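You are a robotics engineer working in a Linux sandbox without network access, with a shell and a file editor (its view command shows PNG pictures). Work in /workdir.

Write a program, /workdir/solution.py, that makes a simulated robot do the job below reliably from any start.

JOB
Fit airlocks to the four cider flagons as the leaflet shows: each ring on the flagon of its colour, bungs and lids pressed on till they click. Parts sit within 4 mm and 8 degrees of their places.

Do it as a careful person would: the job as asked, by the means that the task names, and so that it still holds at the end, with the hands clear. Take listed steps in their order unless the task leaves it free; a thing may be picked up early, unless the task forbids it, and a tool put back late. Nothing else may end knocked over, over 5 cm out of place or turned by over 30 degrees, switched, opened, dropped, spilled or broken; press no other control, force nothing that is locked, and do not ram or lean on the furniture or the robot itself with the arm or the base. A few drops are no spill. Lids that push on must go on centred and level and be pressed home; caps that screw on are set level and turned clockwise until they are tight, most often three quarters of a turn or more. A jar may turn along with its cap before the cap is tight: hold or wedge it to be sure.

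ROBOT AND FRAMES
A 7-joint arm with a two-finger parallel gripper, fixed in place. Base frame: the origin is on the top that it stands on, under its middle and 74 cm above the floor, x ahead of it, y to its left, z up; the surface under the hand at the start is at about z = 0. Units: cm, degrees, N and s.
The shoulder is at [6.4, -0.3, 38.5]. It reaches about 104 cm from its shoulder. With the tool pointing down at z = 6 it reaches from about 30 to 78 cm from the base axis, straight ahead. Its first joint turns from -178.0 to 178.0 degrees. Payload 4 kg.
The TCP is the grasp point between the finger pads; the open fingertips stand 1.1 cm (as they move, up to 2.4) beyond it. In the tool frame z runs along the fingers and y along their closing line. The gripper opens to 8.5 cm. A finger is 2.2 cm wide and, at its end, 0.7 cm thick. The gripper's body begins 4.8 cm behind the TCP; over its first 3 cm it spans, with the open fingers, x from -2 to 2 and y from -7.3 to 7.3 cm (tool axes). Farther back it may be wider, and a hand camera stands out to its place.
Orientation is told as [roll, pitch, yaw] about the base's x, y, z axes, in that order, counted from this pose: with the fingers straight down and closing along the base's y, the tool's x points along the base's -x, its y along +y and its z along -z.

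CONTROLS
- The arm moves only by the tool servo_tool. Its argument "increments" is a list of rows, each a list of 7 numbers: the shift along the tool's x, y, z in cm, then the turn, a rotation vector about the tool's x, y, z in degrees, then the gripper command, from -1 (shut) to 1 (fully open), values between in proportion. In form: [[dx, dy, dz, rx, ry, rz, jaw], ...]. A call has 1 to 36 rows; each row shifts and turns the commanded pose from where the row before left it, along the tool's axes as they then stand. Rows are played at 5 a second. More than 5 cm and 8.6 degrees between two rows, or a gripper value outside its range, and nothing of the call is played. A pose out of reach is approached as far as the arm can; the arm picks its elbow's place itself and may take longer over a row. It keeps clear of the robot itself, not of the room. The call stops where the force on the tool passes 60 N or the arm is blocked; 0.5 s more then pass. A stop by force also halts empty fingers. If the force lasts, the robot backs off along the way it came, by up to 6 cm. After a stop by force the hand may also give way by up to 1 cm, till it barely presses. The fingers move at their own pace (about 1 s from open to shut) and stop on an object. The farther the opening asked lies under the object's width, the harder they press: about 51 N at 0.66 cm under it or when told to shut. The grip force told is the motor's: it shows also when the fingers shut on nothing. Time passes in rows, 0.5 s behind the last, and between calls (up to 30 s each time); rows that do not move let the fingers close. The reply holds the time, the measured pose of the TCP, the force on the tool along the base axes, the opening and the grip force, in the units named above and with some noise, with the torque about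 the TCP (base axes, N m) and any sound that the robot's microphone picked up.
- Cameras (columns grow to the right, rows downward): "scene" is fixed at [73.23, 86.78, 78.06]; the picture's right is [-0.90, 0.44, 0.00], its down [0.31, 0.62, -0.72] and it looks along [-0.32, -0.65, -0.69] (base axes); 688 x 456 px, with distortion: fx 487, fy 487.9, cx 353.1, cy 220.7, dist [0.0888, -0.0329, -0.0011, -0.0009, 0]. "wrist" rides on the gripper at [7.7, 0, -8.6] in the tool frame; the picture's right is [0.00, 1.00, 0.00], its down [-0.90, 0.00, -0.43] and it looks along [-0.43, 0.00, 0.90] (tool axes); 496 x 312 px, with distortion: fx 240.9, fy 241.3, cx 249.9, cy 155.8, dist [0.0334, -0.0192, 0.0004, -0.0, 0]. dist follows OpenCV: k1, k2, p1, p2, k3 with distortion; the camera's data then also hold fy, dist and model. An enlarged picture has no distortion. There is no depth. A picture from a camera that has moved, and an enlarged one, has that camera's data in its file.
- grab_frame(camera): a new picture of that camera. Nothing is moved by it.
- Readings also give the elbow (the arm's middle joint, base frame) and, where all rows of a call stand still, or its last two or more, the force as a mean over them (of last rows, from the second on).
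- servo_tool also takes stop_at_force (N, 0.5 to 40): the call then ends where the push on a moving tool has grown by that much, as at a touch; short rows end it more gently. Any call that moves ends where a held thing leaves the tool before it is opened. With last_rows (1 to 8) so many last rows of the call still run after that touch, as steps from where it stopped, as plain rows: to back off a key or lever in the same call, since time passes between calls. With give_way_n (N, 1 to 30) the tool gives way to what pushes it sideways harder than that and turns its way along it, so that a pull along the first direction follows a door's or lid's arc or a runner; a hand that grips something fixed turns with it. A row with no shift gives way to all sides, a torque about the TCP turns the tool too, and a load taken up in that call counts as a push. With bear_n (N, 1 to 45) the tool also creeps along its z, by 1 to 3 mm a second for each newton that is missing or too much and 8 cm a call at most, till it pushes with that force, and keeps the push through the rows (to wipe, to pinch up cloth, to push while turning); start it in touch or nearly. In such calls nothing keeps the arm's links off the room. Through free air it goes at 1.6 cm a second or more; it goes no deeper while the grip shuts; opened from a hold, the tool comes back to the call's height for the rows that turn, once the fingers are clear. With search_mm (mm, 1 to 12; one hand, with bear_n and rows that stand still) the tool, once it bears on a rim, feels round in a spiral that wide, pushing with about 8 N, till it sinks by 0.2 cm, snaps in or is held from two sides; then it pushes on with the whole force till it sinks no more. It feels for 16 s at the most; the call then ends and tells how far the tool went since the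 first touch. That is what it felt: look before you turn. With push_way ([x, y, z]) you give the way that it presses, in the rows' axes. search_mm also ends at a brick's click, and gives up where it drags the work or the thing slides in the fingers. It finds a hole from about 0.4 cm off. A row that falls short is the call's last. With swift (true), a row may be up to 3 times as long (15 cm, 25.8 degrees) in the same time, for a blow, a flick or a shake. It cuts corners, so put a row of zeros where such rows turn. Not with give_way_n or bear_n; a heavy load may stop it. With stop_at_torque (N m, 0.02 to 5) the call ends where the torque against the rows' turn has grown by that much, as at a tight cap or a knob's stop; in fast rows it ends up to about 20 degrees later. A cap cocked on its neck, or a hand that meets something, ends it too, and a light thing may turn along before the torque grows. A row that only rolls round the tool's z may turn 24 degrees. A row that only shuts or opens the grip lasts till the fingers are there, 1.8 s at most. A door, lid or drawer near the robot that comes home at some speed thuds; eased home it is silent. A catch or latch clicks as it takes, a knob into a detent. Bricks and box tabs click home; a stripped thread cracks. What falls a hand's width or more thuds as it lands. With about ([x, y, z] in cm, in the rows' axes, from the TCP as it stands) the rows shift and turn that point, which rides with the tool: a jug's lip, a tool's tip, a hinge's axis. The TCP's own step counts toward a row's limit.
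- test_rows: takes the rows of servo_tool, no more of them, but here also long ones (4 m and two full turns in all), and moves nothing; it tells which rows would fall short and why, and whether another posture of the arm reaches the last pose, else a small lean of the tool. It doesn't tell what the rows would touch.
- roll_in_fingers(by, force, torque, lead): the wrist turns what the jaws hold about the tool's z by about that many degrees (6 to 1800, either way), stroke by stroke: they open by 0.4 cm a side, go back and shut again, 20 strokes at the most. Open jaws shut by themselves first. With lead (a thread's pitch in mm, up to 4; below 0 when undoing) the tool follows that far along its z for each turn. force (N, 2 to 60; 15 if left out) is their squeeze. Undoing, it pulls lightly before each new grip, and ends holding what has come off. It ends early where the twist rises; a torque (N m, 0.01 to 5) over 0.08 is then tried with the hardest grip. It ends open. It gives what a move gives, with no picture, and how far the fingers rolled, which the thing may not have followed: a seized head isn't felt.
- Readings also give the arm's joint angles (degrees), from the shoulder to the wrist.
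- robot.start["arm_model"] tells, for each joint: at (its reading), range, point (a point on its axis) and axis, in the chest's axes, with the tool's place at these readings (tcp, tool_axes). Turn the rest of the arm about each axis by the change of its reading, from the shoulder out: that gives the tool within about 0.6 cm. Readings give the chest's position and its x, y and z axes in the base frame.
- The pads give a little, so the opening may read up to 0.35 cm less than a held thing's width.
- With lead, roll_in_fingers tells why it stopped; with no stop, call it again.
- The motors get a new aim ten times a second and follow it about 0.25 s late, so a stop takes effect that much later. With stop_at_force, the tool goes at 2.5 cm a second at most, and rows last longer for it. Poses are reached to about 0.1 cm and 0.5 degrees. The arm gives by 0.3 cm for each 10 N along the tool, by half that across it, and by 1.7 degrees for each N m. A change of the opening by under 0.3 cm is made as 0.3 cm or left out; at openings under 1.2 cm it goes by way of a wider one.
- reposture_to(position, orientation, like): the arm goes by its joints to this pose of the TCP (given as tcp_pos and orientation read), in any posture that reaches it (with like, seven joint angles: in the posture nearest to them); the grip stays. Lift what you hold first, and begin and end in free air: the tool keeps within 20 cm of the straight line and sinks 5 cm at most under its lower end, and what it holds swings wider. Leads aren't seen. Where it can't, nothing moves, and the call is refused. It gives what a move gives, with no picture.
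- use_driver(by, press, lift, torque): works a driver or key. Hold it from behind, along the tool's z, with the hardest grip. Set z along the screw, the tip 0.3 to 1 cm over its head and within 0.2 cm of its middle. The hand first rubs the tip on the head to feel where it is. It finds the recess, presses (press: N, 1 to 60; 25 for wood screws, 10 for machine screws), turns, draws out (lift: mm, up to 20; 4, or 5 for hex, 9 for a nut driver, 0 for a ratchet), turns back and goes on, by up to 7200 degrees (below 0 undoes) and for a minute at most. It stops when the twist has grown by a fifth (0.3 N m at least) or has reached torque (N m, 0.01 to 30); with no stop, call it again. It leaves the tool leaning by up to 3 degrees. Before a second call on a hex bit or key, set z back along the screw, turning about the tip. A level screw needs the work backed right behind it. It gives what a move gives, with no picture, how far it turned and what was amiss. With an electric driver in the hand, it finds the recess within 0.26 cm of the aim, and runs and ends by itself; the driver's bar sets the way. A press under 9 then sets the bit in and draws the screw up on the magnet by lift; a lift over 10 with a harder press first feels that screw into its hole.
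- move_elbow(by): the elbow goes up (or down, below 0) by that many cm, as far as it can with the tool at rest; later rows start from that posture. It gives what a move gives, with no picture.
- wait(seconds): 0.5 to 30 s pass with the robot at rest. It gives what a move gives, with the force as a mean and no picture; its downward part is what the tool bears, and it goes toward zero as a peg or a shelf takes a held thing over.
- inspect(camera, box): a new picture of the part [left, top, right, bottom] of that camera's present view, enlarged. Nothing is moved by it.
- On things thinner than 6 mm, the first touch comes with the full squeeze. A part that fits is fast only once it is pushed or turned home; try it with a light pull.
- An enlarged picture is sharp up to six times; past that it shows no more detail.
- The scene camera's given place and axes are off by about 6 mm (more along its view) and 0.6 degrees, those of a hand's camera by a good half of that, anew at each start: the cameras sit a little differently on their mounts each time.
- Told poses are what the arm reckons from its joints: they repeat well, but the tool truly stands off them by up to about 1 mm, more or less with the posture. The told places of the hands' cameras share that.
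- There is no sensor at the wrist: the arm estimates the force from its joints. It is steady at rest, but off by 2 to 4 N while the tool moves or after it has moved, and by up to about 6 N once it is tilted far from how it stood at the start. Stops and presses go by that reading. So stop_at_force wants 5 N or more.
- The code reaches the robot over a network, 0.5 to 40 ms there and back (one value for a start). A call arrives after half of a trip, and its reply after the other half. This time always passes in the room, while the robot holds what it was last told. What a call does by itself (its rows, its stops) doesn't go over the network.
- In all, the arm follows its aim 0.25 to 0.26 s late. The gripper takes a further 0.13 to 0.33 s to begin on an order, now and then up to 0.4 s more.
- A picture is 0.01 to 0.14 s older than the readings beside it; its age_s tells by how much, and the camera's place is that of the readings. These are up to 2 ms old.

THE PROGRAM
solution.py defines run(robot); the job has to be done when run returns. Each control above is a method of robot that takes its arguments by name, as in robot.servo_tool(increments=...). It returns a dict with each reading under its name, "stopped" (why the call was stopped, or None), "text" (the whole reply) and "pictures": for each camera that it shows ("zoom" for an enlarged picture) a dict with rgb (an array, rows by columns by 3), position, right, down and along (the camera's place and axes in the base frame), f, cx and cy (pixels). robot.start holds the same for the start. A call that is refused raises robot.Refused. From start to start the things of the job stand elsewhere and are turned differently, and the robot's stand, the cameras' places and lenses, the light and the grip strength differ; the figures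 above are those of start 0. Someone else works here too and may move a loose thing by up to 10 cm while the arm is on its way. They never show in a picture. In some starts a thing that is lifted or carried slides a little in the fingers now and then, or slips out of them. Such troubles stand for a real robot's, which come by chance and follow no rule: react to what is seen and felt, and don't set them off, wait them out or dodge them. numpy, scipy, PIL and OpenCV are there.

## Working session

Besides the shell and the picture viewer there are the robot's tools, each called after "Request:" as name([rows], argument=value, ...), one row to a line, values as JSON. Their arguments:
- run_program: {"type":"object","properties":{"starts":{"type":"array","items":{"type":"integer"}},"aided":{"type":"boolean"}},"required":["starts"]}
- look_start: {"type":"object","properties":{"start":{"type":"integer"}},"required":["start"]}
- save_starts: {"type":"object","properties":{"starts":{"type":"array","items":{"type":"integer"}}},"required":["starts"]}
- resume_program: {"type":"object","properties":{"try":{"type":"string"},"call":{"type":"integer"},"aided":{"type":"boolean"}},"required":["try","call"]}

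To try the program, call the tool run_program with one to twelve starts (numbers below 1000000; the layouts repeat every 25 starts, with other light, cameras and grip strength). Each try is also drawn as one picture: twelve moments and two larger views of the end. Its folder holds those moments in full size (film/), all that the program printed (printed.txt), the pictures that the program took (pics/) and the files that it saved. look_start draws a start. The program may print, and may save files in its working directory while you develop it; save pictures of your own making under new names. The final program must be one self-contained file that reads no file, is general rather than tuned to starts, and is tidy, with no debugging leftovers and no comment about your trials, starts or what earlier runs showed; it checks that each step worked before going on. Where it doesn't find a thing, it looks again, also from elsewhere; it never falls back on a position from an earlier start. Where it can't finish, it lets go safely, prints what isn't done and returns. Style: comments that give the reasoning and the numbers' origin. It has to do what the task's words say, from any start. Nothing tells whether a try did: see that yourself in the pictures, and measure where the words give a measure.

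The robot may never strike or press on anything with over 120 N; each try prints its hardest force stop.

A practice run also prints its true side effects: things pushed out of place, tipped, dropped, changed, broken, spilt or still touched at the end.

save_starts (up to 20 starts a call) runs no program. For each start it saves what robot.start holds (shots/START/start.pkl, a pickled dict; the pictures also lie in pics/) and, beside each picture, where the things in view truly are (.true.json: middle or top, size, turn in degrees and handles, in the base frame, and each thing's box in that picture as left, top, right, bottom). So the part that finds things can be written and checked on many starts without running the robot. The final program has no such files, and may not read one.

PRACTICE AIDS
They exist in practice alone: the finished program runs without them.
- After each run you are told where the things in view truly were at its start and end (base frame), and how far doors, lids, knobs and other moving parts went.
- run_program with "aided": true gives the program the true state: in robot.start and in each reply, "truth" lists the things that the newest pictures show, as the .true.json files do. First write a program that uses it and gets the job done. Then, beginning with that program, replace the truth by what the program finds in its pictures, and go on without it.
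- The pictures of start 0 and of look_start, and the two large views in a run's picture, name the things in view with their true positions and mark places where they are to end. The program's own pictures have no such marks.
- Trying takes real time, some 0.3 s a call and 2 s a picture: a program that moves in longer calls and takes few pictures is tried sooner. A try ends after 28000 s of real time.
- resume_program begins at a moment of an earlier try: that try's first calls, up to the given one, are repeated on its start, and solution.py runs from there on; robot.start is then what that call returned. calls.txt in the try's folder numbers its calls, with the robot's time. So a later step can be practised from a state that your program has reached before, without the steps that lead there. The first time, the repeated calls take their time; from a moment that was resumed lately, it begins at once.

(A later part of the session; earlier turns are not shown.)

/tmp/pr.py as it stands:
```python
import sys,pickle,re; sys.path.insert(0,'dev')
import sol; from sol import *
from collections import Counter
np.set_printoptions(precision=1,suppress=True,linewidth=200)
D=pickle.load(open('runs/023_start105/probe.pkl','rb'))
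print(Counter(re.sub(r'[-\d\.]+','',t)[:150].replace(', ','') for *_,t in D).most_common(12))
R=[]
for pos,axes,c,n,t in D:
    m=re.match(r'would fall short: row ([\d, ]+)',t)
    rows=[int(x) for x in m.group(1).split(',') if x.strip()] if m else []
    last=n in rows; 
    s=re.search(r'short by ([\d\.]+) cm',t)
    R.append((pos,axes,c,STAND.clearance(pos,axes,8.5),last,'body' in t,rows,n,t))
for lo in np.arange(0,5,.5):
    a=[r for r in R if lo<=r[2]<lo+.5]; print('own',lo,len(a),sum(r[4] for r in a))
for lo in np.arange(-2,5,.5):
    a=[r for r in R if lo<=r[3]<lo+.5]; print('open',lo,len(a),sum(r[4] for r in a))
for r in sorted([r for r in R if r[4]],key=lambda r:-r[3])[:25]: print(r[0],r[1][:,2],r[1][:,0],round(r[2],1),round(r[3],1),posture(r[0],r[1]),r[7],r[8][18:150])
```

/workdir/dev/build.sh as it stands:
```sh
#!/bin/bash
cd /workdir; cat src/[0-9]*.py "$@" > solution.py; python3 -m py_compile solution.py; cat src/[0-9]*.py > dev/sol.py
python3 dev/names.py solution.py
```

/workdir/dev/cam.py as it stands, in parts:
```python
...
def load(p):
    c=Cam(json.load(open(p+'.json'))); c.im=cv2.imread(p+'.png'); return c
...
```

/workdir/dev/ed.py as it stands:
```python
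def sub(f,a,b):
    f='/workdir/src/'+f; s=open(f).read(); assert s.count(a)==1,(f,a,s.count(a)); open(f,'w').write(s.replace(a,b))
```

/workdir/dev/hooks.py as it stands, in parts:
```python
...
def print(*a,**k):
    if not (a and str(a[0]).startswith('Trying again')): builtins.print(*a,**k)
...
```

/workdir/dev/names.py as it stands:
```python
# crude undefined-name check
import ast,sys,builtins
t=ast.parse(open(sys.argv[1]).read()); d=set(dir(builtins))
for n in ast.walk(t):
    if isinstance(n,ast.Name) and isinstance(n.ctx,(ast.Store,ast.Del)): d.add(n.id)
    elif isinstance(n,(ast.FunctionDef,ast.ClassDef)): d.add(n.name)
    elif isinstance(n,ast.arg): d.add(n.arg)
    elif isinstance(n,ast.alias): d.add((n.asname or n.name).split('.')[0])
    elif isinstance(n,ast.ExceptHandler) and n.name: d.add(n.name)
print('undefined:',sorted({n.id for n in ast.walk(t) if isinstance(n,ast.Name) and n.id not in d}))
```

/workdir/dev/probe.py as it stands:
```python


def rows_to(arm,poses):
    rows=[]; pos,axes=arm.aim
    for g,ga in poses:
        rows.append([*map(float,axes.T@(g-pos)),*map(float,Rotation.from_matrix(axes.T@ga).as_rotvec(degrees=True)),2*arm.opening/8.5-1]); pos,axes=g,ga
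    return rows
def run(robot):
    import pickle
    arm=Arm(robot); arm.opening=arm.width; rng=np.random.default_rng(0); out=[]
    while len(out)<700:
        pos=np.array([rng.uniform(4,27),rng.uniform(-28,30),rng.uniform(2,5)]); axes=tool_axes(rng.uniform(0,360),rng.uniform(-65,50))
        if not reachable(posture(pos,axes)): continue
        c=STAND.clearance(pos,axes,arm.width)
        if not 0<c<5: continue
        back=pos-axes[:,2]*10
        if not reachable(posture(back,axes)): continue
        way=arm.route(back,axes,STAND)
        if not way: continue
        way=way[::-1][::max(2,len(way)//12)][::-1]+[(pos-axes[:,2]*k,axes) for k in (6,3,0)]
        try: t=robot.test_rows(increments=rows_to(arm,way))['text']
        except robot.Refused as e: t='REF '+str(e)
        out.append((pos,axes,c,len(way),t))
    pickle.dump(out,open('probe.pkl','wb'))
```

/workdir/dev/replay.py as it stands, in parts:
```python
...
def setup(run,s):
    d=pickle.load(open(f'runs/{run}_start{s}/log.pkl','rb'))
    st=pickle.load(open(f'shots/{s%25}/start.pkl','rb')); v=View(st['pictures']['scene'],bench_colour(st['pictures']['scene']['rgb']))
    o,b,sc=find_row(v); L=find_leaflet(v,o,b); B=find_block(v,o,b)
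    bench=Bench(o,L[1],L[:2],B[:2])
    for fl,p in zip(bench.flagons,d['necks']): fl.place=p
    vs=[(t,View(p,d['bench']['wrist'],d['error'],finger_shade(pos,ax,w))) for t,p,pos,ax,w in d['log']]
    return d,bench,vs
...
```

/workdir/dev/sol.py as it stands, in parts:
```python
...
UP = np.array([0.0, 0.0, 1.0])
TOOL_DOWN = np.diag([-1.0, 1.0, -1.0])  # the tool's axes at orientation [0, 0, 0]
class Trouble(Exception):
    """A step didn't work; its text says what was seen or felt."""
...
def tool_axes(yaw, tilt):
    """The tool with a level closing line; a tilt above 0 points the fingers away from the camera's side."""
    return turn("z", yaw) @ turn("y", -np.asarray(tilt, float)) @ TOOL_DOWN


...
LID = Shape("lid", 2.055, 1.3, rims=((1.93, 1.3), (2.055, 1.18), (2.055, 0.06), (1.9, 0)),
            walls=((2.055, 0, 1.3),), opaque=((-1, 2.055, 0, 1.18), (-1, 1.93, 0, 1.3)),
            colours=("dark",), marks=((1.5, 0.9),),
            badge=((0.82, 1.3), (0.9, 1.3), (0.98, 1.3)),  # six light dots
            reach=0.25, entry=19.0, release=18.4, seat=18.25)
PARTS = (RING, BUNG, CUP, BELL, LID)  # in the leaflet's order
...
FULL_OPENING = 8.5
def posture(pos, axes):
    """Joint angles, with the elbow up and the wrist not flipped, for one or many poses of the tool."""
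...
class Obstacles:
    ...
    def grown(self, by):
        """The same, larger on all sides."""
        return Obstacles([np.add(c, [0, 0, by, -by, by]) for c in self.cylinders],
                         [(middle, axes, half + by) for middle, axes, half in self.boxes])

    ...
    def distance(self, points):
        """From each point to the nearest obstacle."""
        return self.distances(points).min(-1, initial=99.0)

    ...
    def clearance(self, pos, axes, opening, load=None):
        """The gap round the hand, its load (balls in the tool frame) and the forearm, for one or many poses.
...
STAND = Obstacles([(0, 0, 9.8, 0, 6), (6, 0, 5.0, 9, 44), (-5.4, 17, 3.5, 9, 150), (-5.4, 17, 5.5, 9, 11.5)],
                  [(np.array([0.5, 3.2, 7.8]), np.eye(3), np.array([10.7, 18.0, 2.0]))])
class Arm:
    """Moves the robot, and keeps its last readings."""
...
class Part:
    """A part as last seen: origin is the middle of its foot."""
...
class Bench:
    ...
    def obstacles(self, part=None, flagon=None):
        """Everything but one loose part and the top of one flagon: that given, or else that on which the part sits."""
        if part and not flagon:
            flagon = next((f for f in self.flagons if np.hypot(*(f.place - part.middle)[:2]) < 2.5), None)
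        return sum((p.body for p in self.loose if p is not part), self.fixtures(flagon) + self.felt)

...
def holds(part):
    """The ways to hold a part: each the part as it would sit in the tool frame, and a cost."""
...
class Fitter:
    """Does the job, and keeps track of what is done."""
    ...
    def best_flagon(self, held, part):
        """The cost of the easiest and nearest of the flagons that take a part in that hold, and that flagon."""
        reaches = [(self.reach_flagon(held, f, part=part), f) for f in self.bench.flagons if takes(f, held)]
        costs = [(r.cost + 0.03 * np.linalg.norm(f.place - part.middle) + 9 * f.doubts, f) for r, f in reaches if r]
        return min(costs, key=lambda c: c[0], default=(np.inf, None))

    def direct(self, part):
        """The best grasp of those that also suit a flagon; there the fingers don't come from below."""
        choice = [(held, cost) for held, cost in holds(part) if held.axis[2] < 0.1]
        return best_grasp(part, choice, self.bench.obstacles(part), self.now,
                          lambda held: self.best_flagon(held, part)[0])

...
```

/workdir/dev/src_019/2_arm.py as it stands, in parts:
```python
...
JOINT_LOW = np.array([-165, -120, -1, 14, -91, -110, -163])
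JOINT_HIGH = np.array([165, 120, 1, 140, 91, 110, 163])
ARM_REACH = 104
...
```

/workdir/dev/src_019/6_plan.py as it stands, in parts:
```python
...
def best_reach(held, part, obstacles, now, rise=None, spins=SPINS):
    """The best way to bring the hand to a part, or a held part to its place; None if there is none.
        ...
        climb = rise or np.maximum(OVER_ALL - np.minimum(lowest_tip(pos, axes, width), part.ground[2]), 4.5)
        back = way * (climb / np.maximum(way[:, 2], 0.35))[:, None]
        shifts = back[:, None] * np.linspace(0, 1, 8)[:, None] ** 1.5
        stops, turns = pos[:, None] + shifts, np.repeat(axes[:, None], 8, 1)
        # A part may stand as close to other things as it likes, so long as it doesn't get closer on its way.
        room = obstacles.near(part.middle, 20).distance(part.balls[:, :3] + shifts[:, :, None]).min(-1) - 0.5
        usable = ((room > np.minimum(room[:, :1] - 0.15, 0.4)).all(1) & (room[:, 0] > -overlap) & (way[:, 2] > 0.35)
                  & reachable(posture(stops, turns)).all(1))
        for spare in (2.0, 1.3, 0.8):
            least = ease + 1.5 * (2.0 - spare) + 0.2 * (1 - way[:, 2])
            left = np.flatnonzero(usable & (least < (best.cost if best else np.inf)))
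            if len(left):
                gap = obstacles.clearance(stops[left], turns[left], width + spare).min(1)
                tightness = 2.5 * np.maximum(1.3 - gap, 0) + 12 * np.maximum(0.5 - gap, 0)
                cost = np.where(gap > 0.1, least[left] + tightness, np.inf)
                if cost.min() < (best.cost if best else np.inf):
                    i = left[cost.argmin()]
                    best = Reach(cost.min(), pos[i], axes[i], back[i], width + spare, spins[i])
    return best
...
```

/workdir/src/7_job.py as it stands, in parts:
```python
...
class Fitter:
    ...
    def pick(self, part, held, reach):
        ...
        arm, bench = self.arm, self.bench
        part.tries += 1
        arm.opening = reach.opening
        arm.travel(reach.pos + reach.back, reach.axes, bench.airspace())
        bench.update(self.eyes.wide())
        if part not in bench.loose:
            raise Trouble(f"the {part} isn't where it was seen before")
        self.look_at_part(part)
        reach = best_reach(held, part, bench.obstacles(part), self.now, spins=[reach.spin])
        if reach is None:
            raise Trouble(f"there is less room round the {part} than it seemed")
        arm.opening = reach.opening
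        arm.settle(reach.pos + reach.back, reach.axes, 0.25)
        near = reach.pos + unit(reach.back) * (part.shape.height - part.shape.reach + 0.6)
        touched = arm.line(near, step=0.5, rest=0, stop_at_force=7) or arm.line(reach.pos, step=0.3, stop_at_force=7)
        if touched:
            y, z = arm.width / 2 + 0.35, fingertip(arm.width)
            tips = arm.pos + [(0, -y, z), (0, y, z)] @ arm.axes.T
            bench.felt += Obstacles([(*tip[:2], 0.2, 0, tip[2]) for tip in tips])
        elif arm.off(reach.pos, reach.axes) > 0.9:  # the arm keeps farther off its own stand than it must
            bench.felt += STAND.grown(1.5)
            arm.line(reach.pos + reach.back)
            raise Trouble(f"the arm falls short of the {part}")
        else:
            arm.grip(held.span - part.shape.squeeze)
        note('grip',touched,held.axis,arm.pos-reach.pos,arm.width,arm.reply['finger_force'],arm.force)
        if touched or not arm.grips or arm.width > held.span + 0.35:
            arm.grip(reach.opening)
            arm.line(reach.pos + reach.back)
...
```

```bash
cd /workdir && cat > dev/t_stand.py <<'EOF'
import sys; sys.path.insert(0,'/workdir/dev')
from replay import *
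import time
d,bench,vs=setup('020',105)
f=Fitter.__new__(Fitter); f.bench=bench; f.arm=Arm.__new__(Arm); f.arm.pos=np.array([45.,10,30]); f.arm.axes=tool_axes(180,0)
for fl in bench.flagons: fl.fitted=[Part(x,'',fl.place+x.seat*UP,UP) for x in PARTS[:4]]
a=Rotation.from_euler('xyz',[-0.2,-30.1,82.6],degrees=True).as_matrix()@TOOL_DOWN
for p in ([19.16,-9.45,5.05],[19.46,-7.88,2.16]): print([round(float(STAND.clearance(np.array(p),a,w)),2) for w in (4.89,8.5)])
for xy in [(19.6,-7.8),(19.5,-7.55),(19.38,-8.12),(19.6,-5),(19.6,-11),(18.5,-7.8),(17.4,2.9),(16,10)]:
    p=Part(LID,'dark',np.r_[xy,0.],UP); bench.loose=[p]; t=time.time()
    c,h,r=f.direct(p)
    if h is None: print(xy,'none'); continue
    print(xy,round(c,1),'axis',h.axis.round(2),'z',r.axes[:,2].round(2),'open',round(r.opening,1),'gap',round(float(bench.obstacles(p).clearance(r.pos,r.axes,r.opening)),2),[round(float(STAND.clearance(r.pos,r.axes,w)),2) for w in (r.opening,8.5)],posture(r.pos,r.axes).round(),round(time.time()-t,1))
EOF
dev/build.sh dev/hooks.py; OMP_NUM_THREADS=1 python3 dev/t_stand.py
```

```text
undefined: []
[0.93, -0.14]
[0.84, 0.27]
(19.6, -7.8) 17.1 axis [-0.61  0.   -0.79] z [ 0.16  0.59 -0.79] open 4.9 gap 0.11 [0.11, -0.33] [-72.  64.  -0. 134. -53.  24.  24.] 1.4
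(19.5, -7.55) 16.2 axis [-0.5   0.   -0.87] z [ 0.07  0.5  -0.87] open 4.9 gap 0.12 [0.81, 0.14] [-64.  61.  -0. 139. -69.  17.  38.] 1.4
(19.38, -8.12) 15.0 axis [-0.71  0.   -0.71] z [ 0.09  0.7  -0.71] open 4.9 gap 0.31 [0.47, -0.05] [-71.  66.  -0. 125. -33.  35.   8.] 1.3
(19.6, -5) 9.3 axis [-0.61  0.   -0.79] z [-0.23 -0.56 -0.79] open 6.1 gap 0.72 [2.71, 2.06] [ 32.  66.   0. 139.  73.  22. -43.] 0.9
(19.6, -11) 6.5 axis [-0.38  0.   -0.92] z [ 0.05  0.38 -0.92] open 6.1 gap 0.93 [0.93, 0.29] [-63.  57.  -0. 140. -81.  13.  48.] 0.6
(18.5, -7.8) 10.5 axis [-0.5   0.   -0.87] z [ 0.    0.5  -0.87] open 6.1 gap 0.38 [0.39, -0.45] [-62.  60.  -0. 137. -55.  16.  29.] 1.0
(17.4, 2.9) 6.7 axis [-0.5   0.   -0.87] z [-0.48 -0.13 -0.87] open 6.1 gap 3.23 [4.35, 4.35] [ 15.  59.   0. 136.   1.  15.  -0.] 0.3
(16, 10) 6.0 axis [-0.38  0.   -0.92] z [-0.33 -0.19 -0.92] open 6.1 gap 1.64 [1.64, 1.3] [ 38.  57.   0. 140. -28.   6.  21.] 0.3
```

```bash
cd /workdir && python3 - <<'EOF'
import sys; sys.path.insert(0,'dev')
from ed import sub
sub('6_plan.py',"""        for spare in (2.0, 1.3, 0.8):
            least = ease + 1.5 * (2.0 - spare) + 0.2 * (1 - way[:, 2])
""","""        # The robot may refuse a pose in which the fingers would meet its own stand if they were fully open.
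        risky = STAND.distance(part.middle) < 25 and STAND.clearance(stops, turns, FULL_OPENING).min(1) < 0.3
        for spare in (2.0, 1.3, 0.8):
            least = ease + 1.5 * (2.0 - spare) + 0.2 * (1 - way[:, 2]) + 15 * risky
""")
sub('7_job.py',"""        reach = best_reach(held, part, bench.obstacles(part), self.now, spins=[reach.spin])
        if reach is None:
            raise Trouble(f"there is less""","""        reach = best_reach(held, part, bench.obstacles(part), self.now, spins=reach.spin + np.array([0, -4, 4, -8, 8]))
        if reach is None:
            raise Trouble(f"there is less""")
sub('7_job.py',"STAND.grown(1.5)","STAND.grown(1.0)")
EOF
dev/build.sh dev/hooks.py; OMP_NUM_THREADS=1 python3 dev/t_stand.py
```

```text
undefined: []
[0.93, -0.14]
[0.84, 0.27]
(19.6, -7.8) 32.1 axis [-0.61  0.   -0.79] z [ 0.16  0.59 -0.79] open 4.9 gap 0.11 [0.11, -0.33] [-72.  64.  -0. 134. -53.  24.  24.] 1.2
(19.5, -7.55) 18.3 axis [-0.71  0.   -0.71] z [-0.18 -0.68 -0.71] open 4.9 gap 0.13 [0.98, 0.98] [ 37.  72.   0. 138.  74.  27. -43.] 1.5
(19.38, -8.12) 15.7 axis [-0.5   0.   -0.87] z [ 0.    0.5  -0.87] open 4.9 gap 0.13 [1.37, 0.43] [-61.  60.  -0. 136. -52.  18.  26.] 1.2
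(19.6, -5) 9.3 axis [-0.61  0.   -0.79] z [-0.23 -0.56 -0.79] open 6.1 gap 0.72 [2.71, 2.06] [ 32.  66.   0. 139.  73.  22. -43.] 0.9
(19.6, -11) 6.8 axis [-0.38  0.   -0.92] z [ 0.    0.38 -0.92] open 6.1 gap 0.77 [1.61, 0.65] [-60.  56.  -0. 138. -67.  12.  38.] 0.5
(18.5, -7.8) 12.6 axis [-0.71  0.   -0.71] z [-0.18 -0.68 -0.71] open 5.4 gap 0.48 [0.98, 0.55] [ 38.  73.   0. 140.  77.  26. -48.] 1.3
(17.4, 2.9) 6.7 axis [-0.5   0.   -0.87] z [-0.48 -0.13 -0.87] open 6.1 gap 3.23 [4.35, 4.35] [ 15.  59.   0. 136.   1.  15.  -0.] 0.4
(16, 10) 6.0 axis [-0.38  0.   -0.92] z [-0.33 -0.19 -0.92] open 6.1 gap 1.64 [1.64, 1.3] [ 38.  57.   0. 140. -28.   6.  21.] 0.3
```

```bash
cd /workdir && cat >> dev/t_stand.py <<'EOF'
p=Part(LID,'dark',np.r_[19.6,-7.8,0.],UP); bench.loose=[p]; ob=bench.obstacles(p); res=[]
for h,c in holds(p):
    r=best_reach(h,p,ob,f.now,spins=np.arange(0,360,2.5))
    if r: res.append((c+r.cost,c,h,r))
for t,c,h,r in sorted(res,key=lambda x:x[0])[:12]:
    print(round(t,1),round(c,1),h.axis.round(2),h.origin.round(1),r.axes[:,2].round(2),round(r.opening,1),round(float(ob.clearance(r.pos,r.axes,r.opening)),2),[round(float(STAND.clearance(r.pos,r.axes,w)),2) for w in (r.opening,8.5)],posture(r.pos,r.axes).round(),round(f.best_flagon(h,p)[0],1))
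print([x.place.round(1) for x in bench.flagons])
EOF
OMP_NUM_THREADS=1 python3 dev/t_stand.py | tail -13; python3 - <<'EOF'
import pickle
st=pickle.load(open('/workdir/shots/5/start.pkl','rb')); print([j['range'] for j in st['arm_model']['joints']] if 'joints' in st['arm_model'] else st['arm_model'])
EOF
```

```text
(19.6, -7.8) 32.1 axis [-0.61  0.   -0.79] z [ 0.16  0.59 -0.79] open 4.9 gap 0.11 [0.11, -0.33] [-72.  64.  -0. 134. -53.  24.  24.] 1.3
(19.5, -7.55) 18.3 axis [-0.71  0.   -0.71] z [-0.18 -0.68 -0.71] open 4.9 gap 0.13 [0.98, 0.98] [ 37.  72.   0. 138.  74.  27. -43.] 1.6
(19.38, -8.12) 15.7 axis [-0.5   0.   -0.87] z [ 0.    0.5  -0.87] open 4.9 gap 0.13 [1.37, 0.43] [-61.  60.  -0. 136. -52.  18.  26.] 1.3
(19.6, -5) 9.3 axis [-0.61  0.   -0.79] z [-0.23 -0.56 -0.79] open 6.1 gap 0.72 [2.71, 2.06] [ 32.  66.   0. 139.  73.  22. -43.] 1.0
(19.6, -11) 6.8 axis [-0.38  0.   -0.92] z [ 0.    0.38 -0.92] open 6.1 gap 0.77 [1.61, 0.65] [-60.  56.  -0. 138. -67.  12.  38.] 0.5
(18.5, -7.8) 12.6 axis [-0.71  0.   -0.71] z [-0.18 -0.68 -0.71] open 5.4 gap 0.48 [0.98, 0.55] [ 38.  73.   0. 140.  77.  26. -48.] 1.3
(17.4, 2.9) 6.7 axis [-0.5   0.   -0.87] z [-0.48 -0.13 -0.87] open 6.1 gap 3.23 [4.35, 4.35] [ 15.  59.   0. 136.   1.  15.  -0.] 0.4
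(16, 10) 6.0 axis [-0.38  0.   -0.92] z [-0.33 -0.19 -0.92] open 6.1 gap 1.64 [1.64, 1.3] [ 38.  57.   0. 140. -28.   6.  21.] 0.4
17.7 7.5 [-0.71  0.   -0.71] [1.2 0.  2.6] [-0.15 -0.69 -0.71] 4.9 0.14 [0.98, 0.98] [ 38.  72.   0. 139.  78.  27. -47.] 0.5
31.6 6.3 [-0.61  0.   -0.79] [1.  0.  2.7] [ 0.16  0.59 -0.79] 4.9 0.11 [0.11, -0.33] [-72.  64.  -0. 134. -53.  24.  24.] 0.5
33.4 9.2 [ 0.87  0.   -0.5 ] [-1.4  0.   2.2] [-0.04 -0.87 -0.5 ] 5.4 0.13 [0.13, 0.13] [ 54.  82.   0. 130.  54.  36. 150.] 1.7
36.2 13.1 [ 0.87  0.   -0.5 ] [-1.2  0.   2.6] [-0.04 -0.87 -0.5 ] 6.1 0.13 [0.13, 0.13] [ 54.  81.   0. 129.  52.  37. 152.] 1.7
[array([30.8, -8.5,  0. ]), array([37.5, -1.8,  0. ]), array([44.1,  4.8,  0. ]), array([50.8, 11.3,  0. ])]
{'at': [-21.93, 27.55, 19.68, 92.62, -10.18, 61.46, -135.69], 'range': [[-175.0, 175.0], [-126.0, 126.0], [-175.0, 175.0], [2.0, 145.0], [-175.0, 175.0], [-117.0, 117.0], [-175.0, 175.0]], 'point': [[6.0, 0.0, -12.83], [5.8, -0.5, 0.0], [14.59, -4.72, 18.66], [24.01, -7.87, 37.21], [37.51, -20.22, 27.2], [44.18, -26.73, 22.16], [44.22, -26.75, 5.41]], 'axis': [[0.0, 0.0, 1.0], [0.3735, 0.9276, 0.0], [-0.429, 0.1727, -0.8866], [0.6287, 0.7619, -0.1558], [-0.6283, 0.6157, 0.4756], [0.6998, 0.7143, -0.0003], [-0.0015, 0.0019, 1.0]], 'slides': [False, False, False, False, False, False, False], 'tcp': [44.24, -26.78, -8.79], 'tool_axes': [[-1.0, 0.0018, -0.0015], [0.0018, 1.0, -0.0019], [0.0015, -0.0019, -1.0]]}
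```

```bash
cd /workdir && python3 - <<'EOF'
import sys; sys.path.insert(0,'dev')
from ed import sub
sub('2_arm.py',"[165, 120, 1, 140, 91, 110, 163]","[165, 120, 1, 143, 91, 110, 163]")
sub('7_job.py',"""        reach = best_reach(held, part, bench.obstacles(part), self.now, spins=reach.spin + np.array([0, -4, 4, -8, 8]))
        if reach is None:
""","""        room = bench.obstacles(part)
        reach = (best_reach(held, part, room, self.now, spins=[reach.spin])
                 or best_reach(held, part, room, self.now, spins=reach.spin + np.arange(-10, 11, 2.0)))
        if reach is None:
""")
EOF
dev/build.sh dev/hooks.py; OMP_NUM_THREADS=1 python3 dev/t_stand.py | tail -n +3
sed -i 's/if not reachable(posture(pos,axes)): continue/if not reachable(posture(pos,axes)) or posture(pos,axes)[3]<140: continue/; s/if not 0<c<5: continue/if c<0.1 or STAND.clearance(pos,axes,8.5)<.3: continue/; s/<700/<400/; s/rng.uniform(4,27),rng.uniform(-28,30),rng.uniform(2,5)/rng.uniform(4,36),rng.uniform(-34,34),rng.uniform(2,22)/' dev/probe.py; dev/build.sh dev/probe.py
```

```text
undefined: []
(19.6, -7.8) 16.9 axis [-0.71  0.   -0.71] z [-0.09 -0.7  -0.71] open 4.9 gap 0.23 [0.98, 0.98] [ 42.  74.   0. 141.  86.  27. -55.] 1.6
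(19.5, -7.55) 15.0 axis [-0.71  0.   -0.71] z [-0.09 -0.7  -0.71] open 4.9 gap 0.36 [0.98, 0.98] [ 43.  74.   0. 141.  85.  27. -54.] 1.6
(19.38, -8.12) 15.0 axis [-0.71  0.   -0.71] z [-0.09 -0.7  -0.71] open 4.9 gap 0.36 [0.98, 0.88] [ 42.  74.   0. 142.  89.  28. -57.] 1.7
(19.6, -5) 7.9 axis [-0.61  0.   -0.79] z [-0.16 -0.59 -0.79] open 6.1 gap 1.32 [2.52, 1.49] [ 37.  68.   0. 142.  86.  22. -54.] 1.0
(19.6, -11) 6.6 axis [-0.38  0.   -0.92] z [ 0.    0.38 -0.92] open 6.1 gap 0.77 [1.61, 0.65] [-60.  56.  -0. 138. -67.  12.  38.] 0.9
(18.5, -7.8) 12.5 axis [-0.71  0.   -0.71] z [-0.18 -0.68 -0.71] open 5.4 gap 0.48 [0.98, 0.55] [ 38.  73.   0. 140.  77.  26. -48.] 1.5
(17.4, 2.9) 6.5 axis [-0.5   0.   -0.87] z [-0.48 -0.13 -0.87] open 6.1 gap 3.23 [4.35, 4.35] [ 15.  59.   0. 136.   1.  15.  -0.] 0.4
(16, 10) 5.9 axis [-0.38  0.   -0.92] z [-0.33 -0.19 -0.92] open 6.1 gap 1.64 [1.64, 1.3] [ 38.  57.   0. 140. -28.   6.  21.] 0.4
15.5 7.2 [ 0.79  0.   -0.61] [-1.3  0.   2.4] [-0.1  -0.79 -0.61] 4.9 0.25 [1.64, 1.17] [ 46.  77.   0. 135.  65.  31. 143.] 1.5
15.8 7.5 [-0.71  0.   -0.71] [1.2 0.  2.6] [-0.12 -0.7  -0.71] 4.9 0.26 [0.98, 0.98] [ 40.  73.   0. 140.  82.  27. -51.] 0.5
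31.5 6.3 [-0.61  0.   -0.79] [1.  0.  2.7] [ 0.16  0.59 -0.79] 4.9 0.11 [0.11, -0.33] [-72.  64.  -0. 134. -53.  24.  24.] 0.5
32.4 9.2 [ 0.87  0.   -0.5 ] [-1.4  0.   2.2] [ 0.08 -0.86 -0.5 ] 6.1 0.13 [0.13, 0.13] [ 61.  84.   0. 133.  60.  34. 143.] 1.7
36.2 13.1 [ 0.87  0.   -0.5 ] [-1.2  0.   2.6] [-0.   -0.87 -0.5 ] 6.1 0.13 [0.13, 0.13] [ 57.  82.   0. 130.  54.  36. 150.] 1.7
[array([30.8, -8.5,  0. ]), array([37.5, -1.8,  0. ]), array([44.1,  4.8,  0. ]), array([50.8, 11.3,  0. ])]
undefined: ['note']
```

Request:
resume_program(try="020_start105", call=406)

```text
start 105: the program ran to its end; ended at 942 s after 400 calls; force stops 0; side effects: none; picture: runs/024_start105/film.png
truly, at the start (base frame, cm): neck ring middle [43.0, -14.9, 0.6], turned 125.0 degrees; airlock cup middle [84.6, 3.5, 3.9], turned -156.0 degrees; float bell middle [28.9, 16.9, 1.7], turned -14.0 degrees; neck ring middle [21.4, -17.5, 0.6], turned 176.0 degrees; airlock cup middle [54.3, -0.8, 3.9], turned 55.0 degrees; float bell middle [53.9, 20.4, 1.7], turned -56.0 degrees; neck ring middle [17.4, 2.9, 0.6], turned -87.0 degrees; airlock cup middle [75.9, 25.7, 1.7], turned 134.0 degrees; float bell middle [47.8, -20.4, 1.7], turned -51.0 degrees; neck ring middle [14.1, -29.8, 0.6], turned 28.0 degrees; airlock cup middle [60.5, -5.3, 3.9], turned -152.0 degrees; float bell middle [43.3, -5.9, 1.7], turned 152.0 degrees; rubber bung middle [58.2, 31.9, 1.5], turned -145.0 degrees; airlock lid middle [19.6, -7.8, 0.7], turned 66.0 degrees; rubber bung middle [48.2, 31.2, 1.5], turned 103.0 degrees; airlock lid middle [49.3, -8.9, 0.7], turned 176.0 degrees
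truly, at the end (base frame, cm): neck ring middle [51.0, 11.4, 11.0], turned 148.0 degrees; airlock cup middle [51.0, 11.4, 15.1], turned -81.0 degrees; float bell middle [30.9, -8.6, 16.3], turned -59.0 degrees; neck ring middle [44.4, 4.7, 11.0], turned -144.0 degrees; airlock cup middle [37.7, -1.9, 15.1], turned 77.0 degrees; float bell middle [50.8, 11.4, 16.3], turned -110.0 degrees; neck ring middle [37.6, -1.9, 11.0], turned -109.0 degrees; airlock cup middle [44.3, 4.8, 15.1], turned 147.0 degrees; float bell middle [37.7, -1.8, 16.3], turned -42.0 degrees; neck ring middle [31.1, -8.5, 11.0], turned 88.0 degrees; airlock cup middle [31.0, -8.6, 15.1], turned -151.0 degrees; float bell middle [44.1, 4.7, 16.3], turned -176.0 degrees; rubber bung middle [44.3, 4.7, 12.4], turned -163.0 degrees; airlock lid middle [19.6, -7.8, 0.7], turned 66.0 degrees; rubber bung middle [31.0, -8.6, 12.4], turned 67.0 degrees; airlock lid middle [37.9, -2.3, 19.3], turned 171.0 degrees
```

```bash
cd /workdir && sed -i 's/023_start105/024_start105/; /^for lo/,+1d' /tmp/pr.py && python3 /tmp/pr.py | cut -c1-260 | head -20; dev/build.sh dev/hooks.py
```

```text
[('every row is in reach', 398), ("would fall short: row  (row : the arm would meet the robot's body; short by  cm and  degrees; no clear posture reaches the last pose from here; it doe", 1), ("would fall short: row  (row : the arm would meet the robot's body;
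[13.  14.3 12.3] [-0.2 -0.3 -0.9] [ 0.5  0.8 -0.4] 0.2 1.1 [ 60.5  35.8   0.  140.3  -4.3  24.6  -0.8] 16 row 16 (row 16: the arm would meet the robot's body; short by 0.5 cm and 0.0 degrees; no clear posture reaches the last pose from he
undefined: []
```

Request:
run_program(starts=[130,155,125,127,131,136])

```text
start 130: the program ran to its end; ended at 1548 s after 630 calls; force stops 0; side effects: none; picture: runs/025_start130/film.png
truly, at the start (base frame, cm): neck ring middle [43.0, -14.9, 0.6], turned 125.0 degrees; airlock cup middle [84.6, 3.5, 3.9], turned -156.0 degrees; float bell middle [28.9, 16.9, 1.7], turned -14.0 degrees; neck ring middle [21.4, -17.5, 0.6], turned 176.0 degrees; airlock cup middle [54.3, -0.8, 3.9], turned 55.0 degrees; float bell middle [53.9, 20.4, 1.7], turned -56.0 degrees; neck ring middle [17.4, 2.9, 0.6], turned -87.0 degrees; airlock cup middle [75.9, 25.7, 1.7], turned 134.0 degrees; float bell middle [47.8, -20.4, 1.7], turned -51.0 degrees; airlock cup middle [60.5, -5.3, 3.9], turned -152.0 degrees; float bell middle [43.3, -5.9, 1.7], turned 152.0 degrees; rubber bung middle [58.2, 31.9, 1.5], turned -145.0 degrees; airlock lid middle [19.6, -7.8, 0.7], turned 66.0 degrees; rubber bung middle [48.2, 31.2, 1.5], turned 103.0 degrees; airlock lid middle [49.3, -8.9, 0.7], turned 176.0 degrees; rubber bung middle [53.7, 27.2, 1.5], turned -152.0 degrees
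truly, at the end (base frame, cm): neck ring middle [51.1, 11.4, 11.0], turned 148.0 degrees; airlock cup middle [31.1, -8.6, 15.1], turned -65.0 degrees; neck ring middle [44.3, 4.7, 11.0], turned -144.0 degrees; airlock cup middle [37.7, -1.9, 15.1], turned 101.0 degrees; neck ring middle [37.7, -2.0, 11.0], turned -110.0 degrees; airlock cup middle [44.4, 4.8, 15.1], turned 140.0 degrees; neck ring middle [30.9, -8.6, 11.0], turned 57.0 degrees; airlock cup middle [51.0, 11.4, 15.1], turned -80.0 degrees; rubber bung middle [37.7, -1.9, 12.4], turned -161.0 degrees; airlock lid middle [31.1, -8.6, 18.9], turned -155.0 degrees; rubber bung middle [31.0, -8.6, 12.4], turned 70.0 degrees; airlock lid middle [44.4, 4.8, 18.9], turned -169.0 degrees; rubber bung middle [51.0, 11.4, 12.4], turned -173.0 degrees; airlock lid middle [37.7, -1.9, 18.9], turned 145.0 degrees; rubber bung middle [44.3, 4.7, 12.4], turned 18.0 degrees; airlock lid middle [51.0, 11.4, 18.9], turned 0.0 degrees

start 155: the program ran to its end; ended at 1157 s after 498 calls; force stops 1, the hardest at 64 N; side effects: none; picture: runs/025_start155/film.png
truly, at the start (base frame, cm): neck ring middle [43.0, -14.9, 0.6], turned 125.0 degrees; airlock cup middle [84.6, 3.5, 3.9], turned -156.0 degrees; float bell middle [28.9, 16.9, 1.7], turned -14.0 degrees; neck ring middle [21.4, -17.5, 0.6], turned 176.0 degrees; airlock cup middle [54.3, -0.8, 3.9], turned 55.0 degrees; float bell middle [53.9, 20.4, 1.7], turned -56.0 degrees; neck ring middle [17.4, 2.9, 0.6], turned -87.0 degrees; airlock cup middle [75.9, 25.7, 1.7], turned 134.0 degrees; float bell middle [47.8, -20.4, 1.7], turned -51.0 degrees; neck ring middle [14.1, -29.8, 0.6], turned 28.0 degrees; airlock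 cup middle [60.5, -5.3, 3.9], turned -152.0 degrees; float bell middle [43.3, -5.9, 1.7], turned 152.0 degrees; rubber bung middle [58.2, 31.9, 1.5], turned -145.0 degrees; airlock lid middle [19.6, -7.8, 0.7], turned 66.0 degrees; rubber bung middle [48.2, 31.2, 1.5], turned 103.0 degrees; airlock lid middle [49.3, -8.9, 0.7], turned 176.0 degrees
truly, at the end (base frame, cm): neck ring middle [51.1, 11.4, 11.0], turned 140.0 degrees; airlock cup middle [51.0, 11.4, 15.1], turned -82.0 degrees; float bell middle [44.5, 4.8, 16.3], turned -66.0 degrees; neck ring middle [44.4, 4.7, 11.0], turned -146.0 degrees; airlock cup middle [37.7, -1.9, 15.1], turned 14.0 degrees; float bell middle [51.2, 11.3, 16.3], turned -110.0 degrees; neck ring middle [37.7, -1.9, 11.0], turned -109.0 degrees; airlock cup middle [44.3, 4.8, 15.1], turned 151.0 degrees; float bell middle [37.8, -1.8, 16.3], turned -49.0 degrees; neck ring middle [31.0, -8.6, 11.0], turned 96.0 degrees; airlock cup middle [31.1, -8.6, 15.1], turned -152.0 degrees; float bell middle [31.2, -8.6, 16.3], turned -176.0 degrees; rubber bung middle [51.0, 11.4, 12.4], turned 164.0 degrees; airlock lid middle [31.1, -8.6, 18.9], turned -32.0 degrees; rubber bung middle [44.3, 4.7, 12.4], turned 79.0 degrees; airlock lid middle [51.0, 11.4, 18.9], turned -169.0 degrees

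start 125: the program ran to its end; ended at 1607 s after 669 calls; force stops 0; side effects: none; picture: runs/025_start125/film.png
truly, at the start (base frame, cm): neck ring middle [37.1, -16.7, 0.6], turned 121.0 degrees; airlock cup middle [62.8, 14.6, 3.9], turned 31.0 degrees; float bell middle [20.9, 25.5, 1.7], turned 18.0 degrees; neck ring middle [18.0, -3.9, 0.6], turned 55.0 degrees; airlock cup middle [74.7, 42.6, 1.7], turned -24.0 degrees; float bell middle [45.4, -3.1, 1.7], turned 49.0 degrees; neck ring middle [33.3, 14.0, 0.6], turned 152.0 degrees; airlock cup middle [63.9, 1.8, 3.9], turned -55.0 degrees; float bell middle [39.2, 32.6, 1.7], turned -23.0 degrees; neck ring middle [14.7, -18.7, 0.6], turned -36.0 degrees; airlock cup middle [57.1, 52.1, 3.9], turned -142.0 degrees; float bell middle [28.2, -5.2, 1.7], turned 77.0 degrees; rubber bung middle [56.8, 4.9, 1.5], turned 83.0 degrees; airlock lid middle [45.8, -14.4, 0.7], turned 150.0 degrees; rubber bung middle [54.7, 46.3, 1.5], turned 125.0 degrees; airlock lid middle [29.1, -22.4, 0.7], turned -140.0 degrees
truly, at the end (base frame, cm): neck ring middle [54.6, 21.9, 11.0], turned -165.0 degrees; airlock cup middle [54.5, 22.0, 15.1], turned 22.0 degrees; neck ring middle [47.9, 15.4, 11.0], turned 45.0 degrees; airlock cup middle [34.6, 2.0, 15.1], turned 113.0 degrees; float bell middle [41.5, 8.7, 16.3], turned -155.0 degrees; neck ring middle [41.2, 8.6, 11.0], turned 152.0 degrees; airlock cup middle [41.2, 8.7, 15.1], turned -38.0 degrees; float bell middle [47.9, 15.3, 16.3], turned -47.0 degrees; neck ring middle [34.7, 2.0, 11.0], turned 16.0 degrees; airlock cup middle [47.9, 15.4, 15.1], turned -160.0 degrees; float bell middle [34.6, 2.1, 16.3], turned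 135.0 degrees; rubber bung middle [47.9, 15.3, 12.4], turned 82.0 degrees; airlock lid middle [54.5, 22.0, 18.9], turned -172.0 degrees; rubber bung middle [41.2, 8.7, 12.4], turned 132.0 degrees; airlock lid middle [34.6, 2.0, 18.9], turned -87.0 degrees; rubber bung middle [34.6, 2.1, 12.4], turned -163.0 degrees

start 127: the program ran to its end; ended at 1191 s after 546 calls; force stops 0; side effects: none; picture: runs/025_start127/film.png
truly, at the start (base frame, cm): airlock cup middle [41.0, 4.8, 3.9], turned 38.0 degrees; float bell middle [45.2, -30.9, 1.7], turned 4.0 degrees; neck ring middle [-11.9, -37.5, 0.6], turned -168.0 degrees; airlock cup middle [44.4, -12.0, 3.9], turned 156.0 degrees; float bell middle [34.1, -42.9, 1.7], turned -136.0 degrees; neck ring middle [25.8, -41.4, 0.6], turned -136.0 degrees; airlock cup middle [42.2, -39.2, 3.9], turned 12.0 degrees; float bell middle [44.3, -6.2, 1.7], turned 36.0 degrees; neck ring middle [7.8, -15.7, 0.6], turned 86.0 degrees; airlock cup middle [76.4, -27.2, 3.9], turned -99.0 degrees; float bell middle [35.8, -13.5, 1.7], turned -145.0 degrees; rubber bung middle [48.2, 6.2, 1.5], turned -113.0 degrees; airlock lid middle [6.0, -36.4, 0.7], turned 122.0 degrees; rubber bung middle [50.0, -38.2, 1.5], turned 0.0 degrees; airlock lid middle [16.1, -35.3, 0.7], turned -34.0 degrees; rubber bung middle [77.1, -33.8, 1.5], turned 119.0 degrees
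truly, at the end (base frame, cm): neck ring middle [49.2, -23.0, 11.0], turned 104.0 degrees; airlock cup middle [20.9, -23.0, 15.1], turned -30.0 degrees; float bell middle [49.3, -22.9, 16.3], turned -40.0 degrees; neck ring middle [39.7, -23.0, 11.0], turned -78.0 degrees; airlock cup middle [39.7, -23.0, 15.1], turned 118.0 degrees; float bell middle [30.3, -23.0, 16.3], turned -109.0 degrees; neck ring middle [30.3, -23.0, 11.0], turned -61.0 degrees; airlock cup middle [30.3, -23.0, 15.1], turned 27.0 degrees; float bell middle [21.1, -23.0, 16.3], turned 35.0 degrees; neck ring middle [21.0, -23.0, 11.0], turned 33.0 degrees; airlock cup middle [49.1, -23.0, 15.1], turned -105.0 degrees; float bell middle [39.8, -22.8, 16.3], turned -136.0 degrees; rubber bung middle [20.9, -23.0, 12.4], turned -120.0 degrees; airlock lid middle [20.9, -23.0, 18.9], turned -177.0 degrees; rubber bung middle [39.7, -23.0, 12.4], turned 15.0 degrees; airlock lid middle [49.1, -23.0, 18.9], turned 4.0 degrees

start 131: the program ran to its end; ended at 1234 s after 563 calls; force stops 0; side effects: none; picture: runs/025_start131/film.png
truly, at the start (base frame, cm): neck ring middle [37.4, 16.8, 0.6], turned 179.0 degrees; airlock cup middle [72.2, 39.8, 3.9], turned 75.0 degrees; float bell middle [26.4, -14.8, 1.7], turned 26.0 degrees; neck ring middle [16.5, -9.5, 0.6], turned -130.0 degrees; airlock cup middle [62.2, 42.0, 3.9], turned -145.0 degrees; float bell middle [51.7, -19.1, 1.7], turned -155.0 degrees; neck ring middle [21.1, -17.8, 0.6], turned -128.0 degrees; airlock cup middle [52.5, 23.2, 3.9], turned 4.0 degrees; float bell middle [60.5, 23.9, 1.7], turned 164.0 degrees; neck ring middle [21.1, -32.3, 0.6], turned -166.0 degrees; airlock cup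 middle [80.8, 9.6, 3.9], turned -27.0 degrees; float bell middle [47.6, -21.0, 1.7], turned 152.0 degrees; rubber bung middle [62.8, 3.5, 1.5], turned -135.0 degrees; airlock lid middle [21.3, 12.3, 0.7], turned 87.0 degrees; rubber bung middle [42.7, 31.6, 1.5], turned -154.0 degrees; airlock lid middle [47.9, -8.3, 0.7], turned 123.0 degrees
truly, at the end (base frame, cm): neck ring middle [54.6, 14.9, 11.0], turned 149.0 degrees; airlock cup middle [34.6, -5.0, 15.1], turned 123.0 degrees; float bell middle [41.1, 1.7, 16.3], turned 47.0 degrees; neck ring middle [48.0, 8.3, 11.0], turned -115.0 degrees; airlock cup middle [47.9, 8.3, 15.1], turned -176.0 degrees; float bell middle [47.7, 8.2, 16.3], turned 70.0 degrees; neck ring middle [41.3, 1.6, 11.0], turned -128.0 degrees; airlock cup middle [41.2, 1.6, 15.1], turned -26.0 degrees; float bell middle [54.5, 14.9, 16.3], turned 162.0 degrees; neck ring middle [34.6, -5.0, 11.0], turned -112.0 degrees; airlock cup middle [54.5, 14.9, 15.1], turned 47.0 degrees; float bell middle [34.5, -5.1, 16.3], turned -160.0 degrees; rubber bung middle [34.6, -5.0, 12.4], turned -135.0 degrees; airlock lid middle [41.2, 1.6, 18.9], turned 32.0 degrees; rubber bung middle [54.5, 14.9, 12.4], turned 155.0 degrees; airlock lid middle [54.5, 14.9, 18.9], turned 123.0 degrees

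start 136: the program ran to its end; ended at 1208 s after 542 calls; force stops 0; side effects: none; picture: runs/025_start136/film.png
truly, at the start (base frame, cm): neck ring middle [23.4, -37.0, 0.6], turned -84.0 degrees; airlock cup middle [35.9, 25.5, 3.9], turned -56.0 degrees; float bell middle [63.3, 27.4, 1.7], turned 74.0 degrees; neck ring middle [35.3, -24.2, 0.6], turned -12.0 degrees; airlock cup middle [72.5, 29.2, 3.9], turned -172.0 degrees; float bell middle [20.2, -11.8, 1.7], turned 160.0 degrees; neck ring middle [28.6, -18.2, 0.6], turned 143.0 degrees; airlock cup middle [53.2, 26.5, 3.9], turned 117.0 degrees; float bell middle [33.7, 15.5, 1.7], turned 19.0 degrees; neck ring middle [22.0, -1.2, 0.6], turned -8.0 degrees; airlock cup middle [49.7, 33.0, 3.9], turned -155.0 degrees; float bell middle [41.5, -16.7, 1.7], turned -4.0 degrees; rubber bung middle [53.9, 36.8, 1.5], turned -41.0 degrees; airlock lid middle [15.9, 9.3, 0.7], turned -90.0 degrees; rubber bung middle [42.8, 21.7, 1.5], turned 91.0 degrees; airlock lid middle [49.3, -8.5, 0.7], turned -29.0 degrees
truly, at the end (base frame, cm): neck ring middle [51.1, 11.4, 11.0], turned -16.0 degrees; airlock cup middle [44.3, 4.7, 15.1], turned -115.0 degrees; float bell middle [51.1, 11.3, 16.3], turned 44.0 degrees; neck ring middle [44.3, 4.7, 11.0], turned 77.0 degrees; airlock cup middle [51.0, 11.4, 15.1], turned 166.0 degrees; float bell middle [31.1, -8.5, 16.3], turned -144.0 degrees; neck ring middle [37.8, -1.9, 11.0], turned -142.0 degrees; airlock cup middle [31.1, -8.6, 15.1], turned 87.0 degrees; float bell middle [44.3, 4.6, 16.3], turned -24.0 degrees; neck ring middle [31.0, -8.6, 11.0], turned -90.0 degrees; airlock cup middle [37.7, -1.9, 15.1], turned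 -169.0 degrees; float bell middle [37.8, -1.9, 16.3], turned 22.0 degrees; rubber bung middle [44.3, 4.7, 12.4], turned -78.0 degrees; airlock lid middle [31.1, -8.6, 18.9], turned -135.0 degrees; rubber bung middle [37.7, -1.9, 12.4], turned 70.0 degrees; airlock lid middle [37.7, -1.9, 18.9], turned -157.0 degrees
```

```bash
cd /workdir && for s in 130 155 125 127 131 136; do echo "== $s"; grep -h "TROUBLE\|STOP\|HEARD\|STRAIGHTEN\|real" runs/025_start$s/dev.txt | cut -c1-260; cat runs/025_start$s/printed.txt; done
```

```text
== 130
[276|33] HEARD heard: thud [ 18.96 -29.08  12.18]
[276|33] TROUBLE the part has left the fingers [ 18.96 -29.08  12.18] ['heard: thud', 'stopped in row 5: the held thing left the tool; the commanded pose is now the measured one']
[697|78] HEARD heard: thud [58.81  3.77 24.11]
[697|78] TROUBLE the part has left the fingers [58.81  3.77 24.11] ['heard: thud', 'stopped in row 30: the held thing left the tool; the commanded pose is now the measured one']
[1082|128] TROUBLE something seems to lie on the green flagon [32.04 -6.45 23.58] []
[1548|174] real 1772.03 cpu 269.91 [5, 5, 5, 5]
== 155
[1157|129] real 1337.64 cpu 143.73 [5, 5, 5, 5]
== 125
[130|16] TROUBLE the part has left the fingers [33.19 14.05  7.6 ] ['stopped in row 5: the held thing left the tool; the commanded pose is now the measured one']
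[696|80] HEARD heard: thud [54.46 42.16 16.88]
[696|80] TROUBLE the part has left the fingers [54.46 42.16 16.88] ['heard: thud', 'stopped in row 17: the held thing left the tool; the commanded pose is now the measured one']
[971|112] HEARD heard: thud [35.43 13.52 26.87]
[971|112] TROUBLE the part has left the fingers [35.43 13.52 26.87] ['heard: thud', 'stopped in row 27: the held thing left the tool; the commanded pose is now the measured one']
[1050|122] HEARD heard: thud [45.38 -3.06 20.3 ]
[1050|122] TROUBLE the part has left the fingers [45.38 -3.06 20.3 ] ['heard: thud', 'stopped in row 5: the held thing left the tool; the commanded pose is now the measured one']
[1174|137] TROUBLE the bell isn't where it was seen before [42.96  8.28 28.11] []
[1398|164] TROUBLE the fingers didn't get the lid [ 31.27 -10.35  12.32] []
[1607|188] real 1788.68 cpu 274.22 [5, 5, 5, 5]
== 127
[1191|139] real 1393.2 cpu 155.23 [5, 5, 5, 5]
== 131
[730|81] HEARD heard: thud [ 41.75 -12.6   25.47]
[730|81] TROUBLE the part has left the fingers [ 41.75 -12.6   25.47] ['heard: thud', 'stopped in row 4: the held thing left the tool; the commanded pose is now the measured one']
[802|93] HEARD heard: thud [ 49.41 -17.45  14.46]
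[802|93] TROUBLE the part has left the fingers [ 49.41 -17.45  14.46] ['heard: thud', 'stopped in row 3: the held thing left the tool; the commanded pose is now the measured one']
[1234|146] real 1408.58 cpu 155.04 [5, 5, 5, 5]
== 136
[1208|138] real 1426.3 cpu 145.56 [5, 5, 5, 5]
```

```bash
cd /workdir && grep -h "press\|down" runs/025_start155/dev.txt | cut -c1-200 | tail -32; grep -n -i "stop\|force" runs/025_start155/calls.txt | grep -v "stop_at_force" | head; sed -n 1,3p runs/025_start155/calls.txt | cut -c1-200; grep -n -B3 -A12 "seems to lie" runs/025_start130/dev.txt | cut -c1-200
```

```text
[156|19] down None [-0.03  0.05  0.03] [0.  0.1 8. ] 5.33 0
[194|24] down None [0.1  0.01 0.01] [-2.1 -1.3  7.2] 5.33 0
[243|29] down stop [0.11 0.   0.01] [-0.9 -0.4  1.3] 5.39 0
[293|34] down stop [-0.08 -0.01 -0.02] [ 0.1 -1.3  2.3] 5.36 0
[333|39] down stop [-0.03  0.03  0.91] [-0.7 -0.8  1.9] 3.47 0
[373|45] down stop [-0.06  0.01  0.89] [-0.9 -1.3  2.2] 3.53 1
[398|47] press 0 [-0.01  0.03 -0.19] 37.5 1 top 13.82 None
[440|52] down stop [-0.    0.01 -0.12] [-1.8  0.2  1.8] 3.56 2
[459|53] press 0 [-0.07  0.01 -0.17] 26.9 1 top 13.8 None
[502|58] down stop [ 0.05 -0.02 -0.04] [ 0.5 -0.2  1.5] 3.47 3
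[523|59] press 0 [-0.13 -0.25 -0.19] 3.4 1 top 13.81 stopped in row 3: the force on the tool passed its limit at 64 N (the 
[590|67] down None [ 0.06 -0.03  0.08] [-0.4  0.2  8.9] 3.35 4
[645|72] down None [-0.09 -0.    0.05] [-1.9 -2.6  6.9] 3.35 4
[684|77] down stop [-0.02  0.01  2.26] [-0.2 -0.7  0.7] 3.32 4
[747|83] down stop [ 0.01 -0.    2.29] [-0.2 -1.4 -1.2] 3.41 4
[790|89] down None [-0.04  0.02 -0.04] [-0.4 -2.4  1.1] 2.08 4
[830|94] down None [-0.    0.01  0.04] [ 0.3 -2.   3.6] 2.08 4
[866|99] down None [-0.03  0.01 -0.05] [-0.8 -1.7  2.1] 2.08 4
[908|104] down None [ 0.1  -0.03 -0.07] [-0.6 -2.   1. ] 2.11 4
[948|109] down None [ 0.07  0.01 -0.06] [-0.2 -1.3  4.7] 4.03 4
[964|110] press 0 [ 0.03  0.04 -0.01] 13.1 1 top 19.53 None
[1014|115] down stop [ 0.   -0.05  0.01] [ 0.1 -0.5  2.2] 4.03 5
[1032|116] press 0 [ 0.02 -0.02 -0.23] 17.0 1 top 19.48 None
[1072|121] down None [-0.03  0.06 -0.11] [-0.3 -1.2  4. ] 4.09 6
[1092|122] press 0 [-0.02  0.01 -0.01] 26.9 1 top 19.49 None
[1130|127] down None [ 0.04 -0.02 -0.05] [-1.  -2.8  4.6] 4.03 7
[1149|128] press 0 [ 0.09 -0.02 -0.01] 23.3 1 top 19.53 None
1 0.1 s grab_frame
2 9.3 s servo_tool
3 9.4 s grab_frame
152-[1070|126] target 4 -1.5 [-0.1   0.07  0.06] 0.75
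153-[1073|127] held lid [-0.07 -0.01 -0.09] 12.79 0.79 4.08
154-[1082|128] target 4 -1.5 [ 0.09 -0.11  0.  ] 0.42
155:[1082|128] TROUBLE something seems to lie on the green flagon [32.04 -6.45 23.58] []
156-[1082|129] held lid [0.05 0.18 0.07] 0.03 0.87 4.08
157-[1107|130] held lid [ 0.25 -0.06 -0.18] 0.03 0.82 4.08
158-[1118|130] put down [37.87 33.11  2.06] 90.0 [0.08 0.   0.1 ]
159-[1122|131] fitted lid 0.0
160-[1132|132] fitted lid [-0.01  0.22 -0.07] [ 0.   -0.02  1.  ] 0.48
161-[1145|133] fitted lid [-0.01  0.22 -0.07] [ 0.   -0.02  1.  ] 0.48
162-[1145|134] fitted lid [ 0.33  0.29 -0.55] [ 0.04 -0.    1.  ] 0.27
163-[1159|135] fitted lid [-0.73  0.48  0.12] [0.37 0.38 0.85] 0.45
164-[1170|136] fitted lid [-0.73  0.48  0.12] [0.37 0.38 0.85] 0.45
165-[1189|140] rec [(180, 0.95, [0.0, 0.0]), (0, 0.8, [-2.0, -1.0])]
166-[1189|140] examine lid [40.47 31.13  0.65] 0.0 1.01 -> [40.54 31.13  0.66] 179.8 0.95
167-[1189|140] plan lid [40.54 31.13  0.66] 179.8 0.95 inf
```

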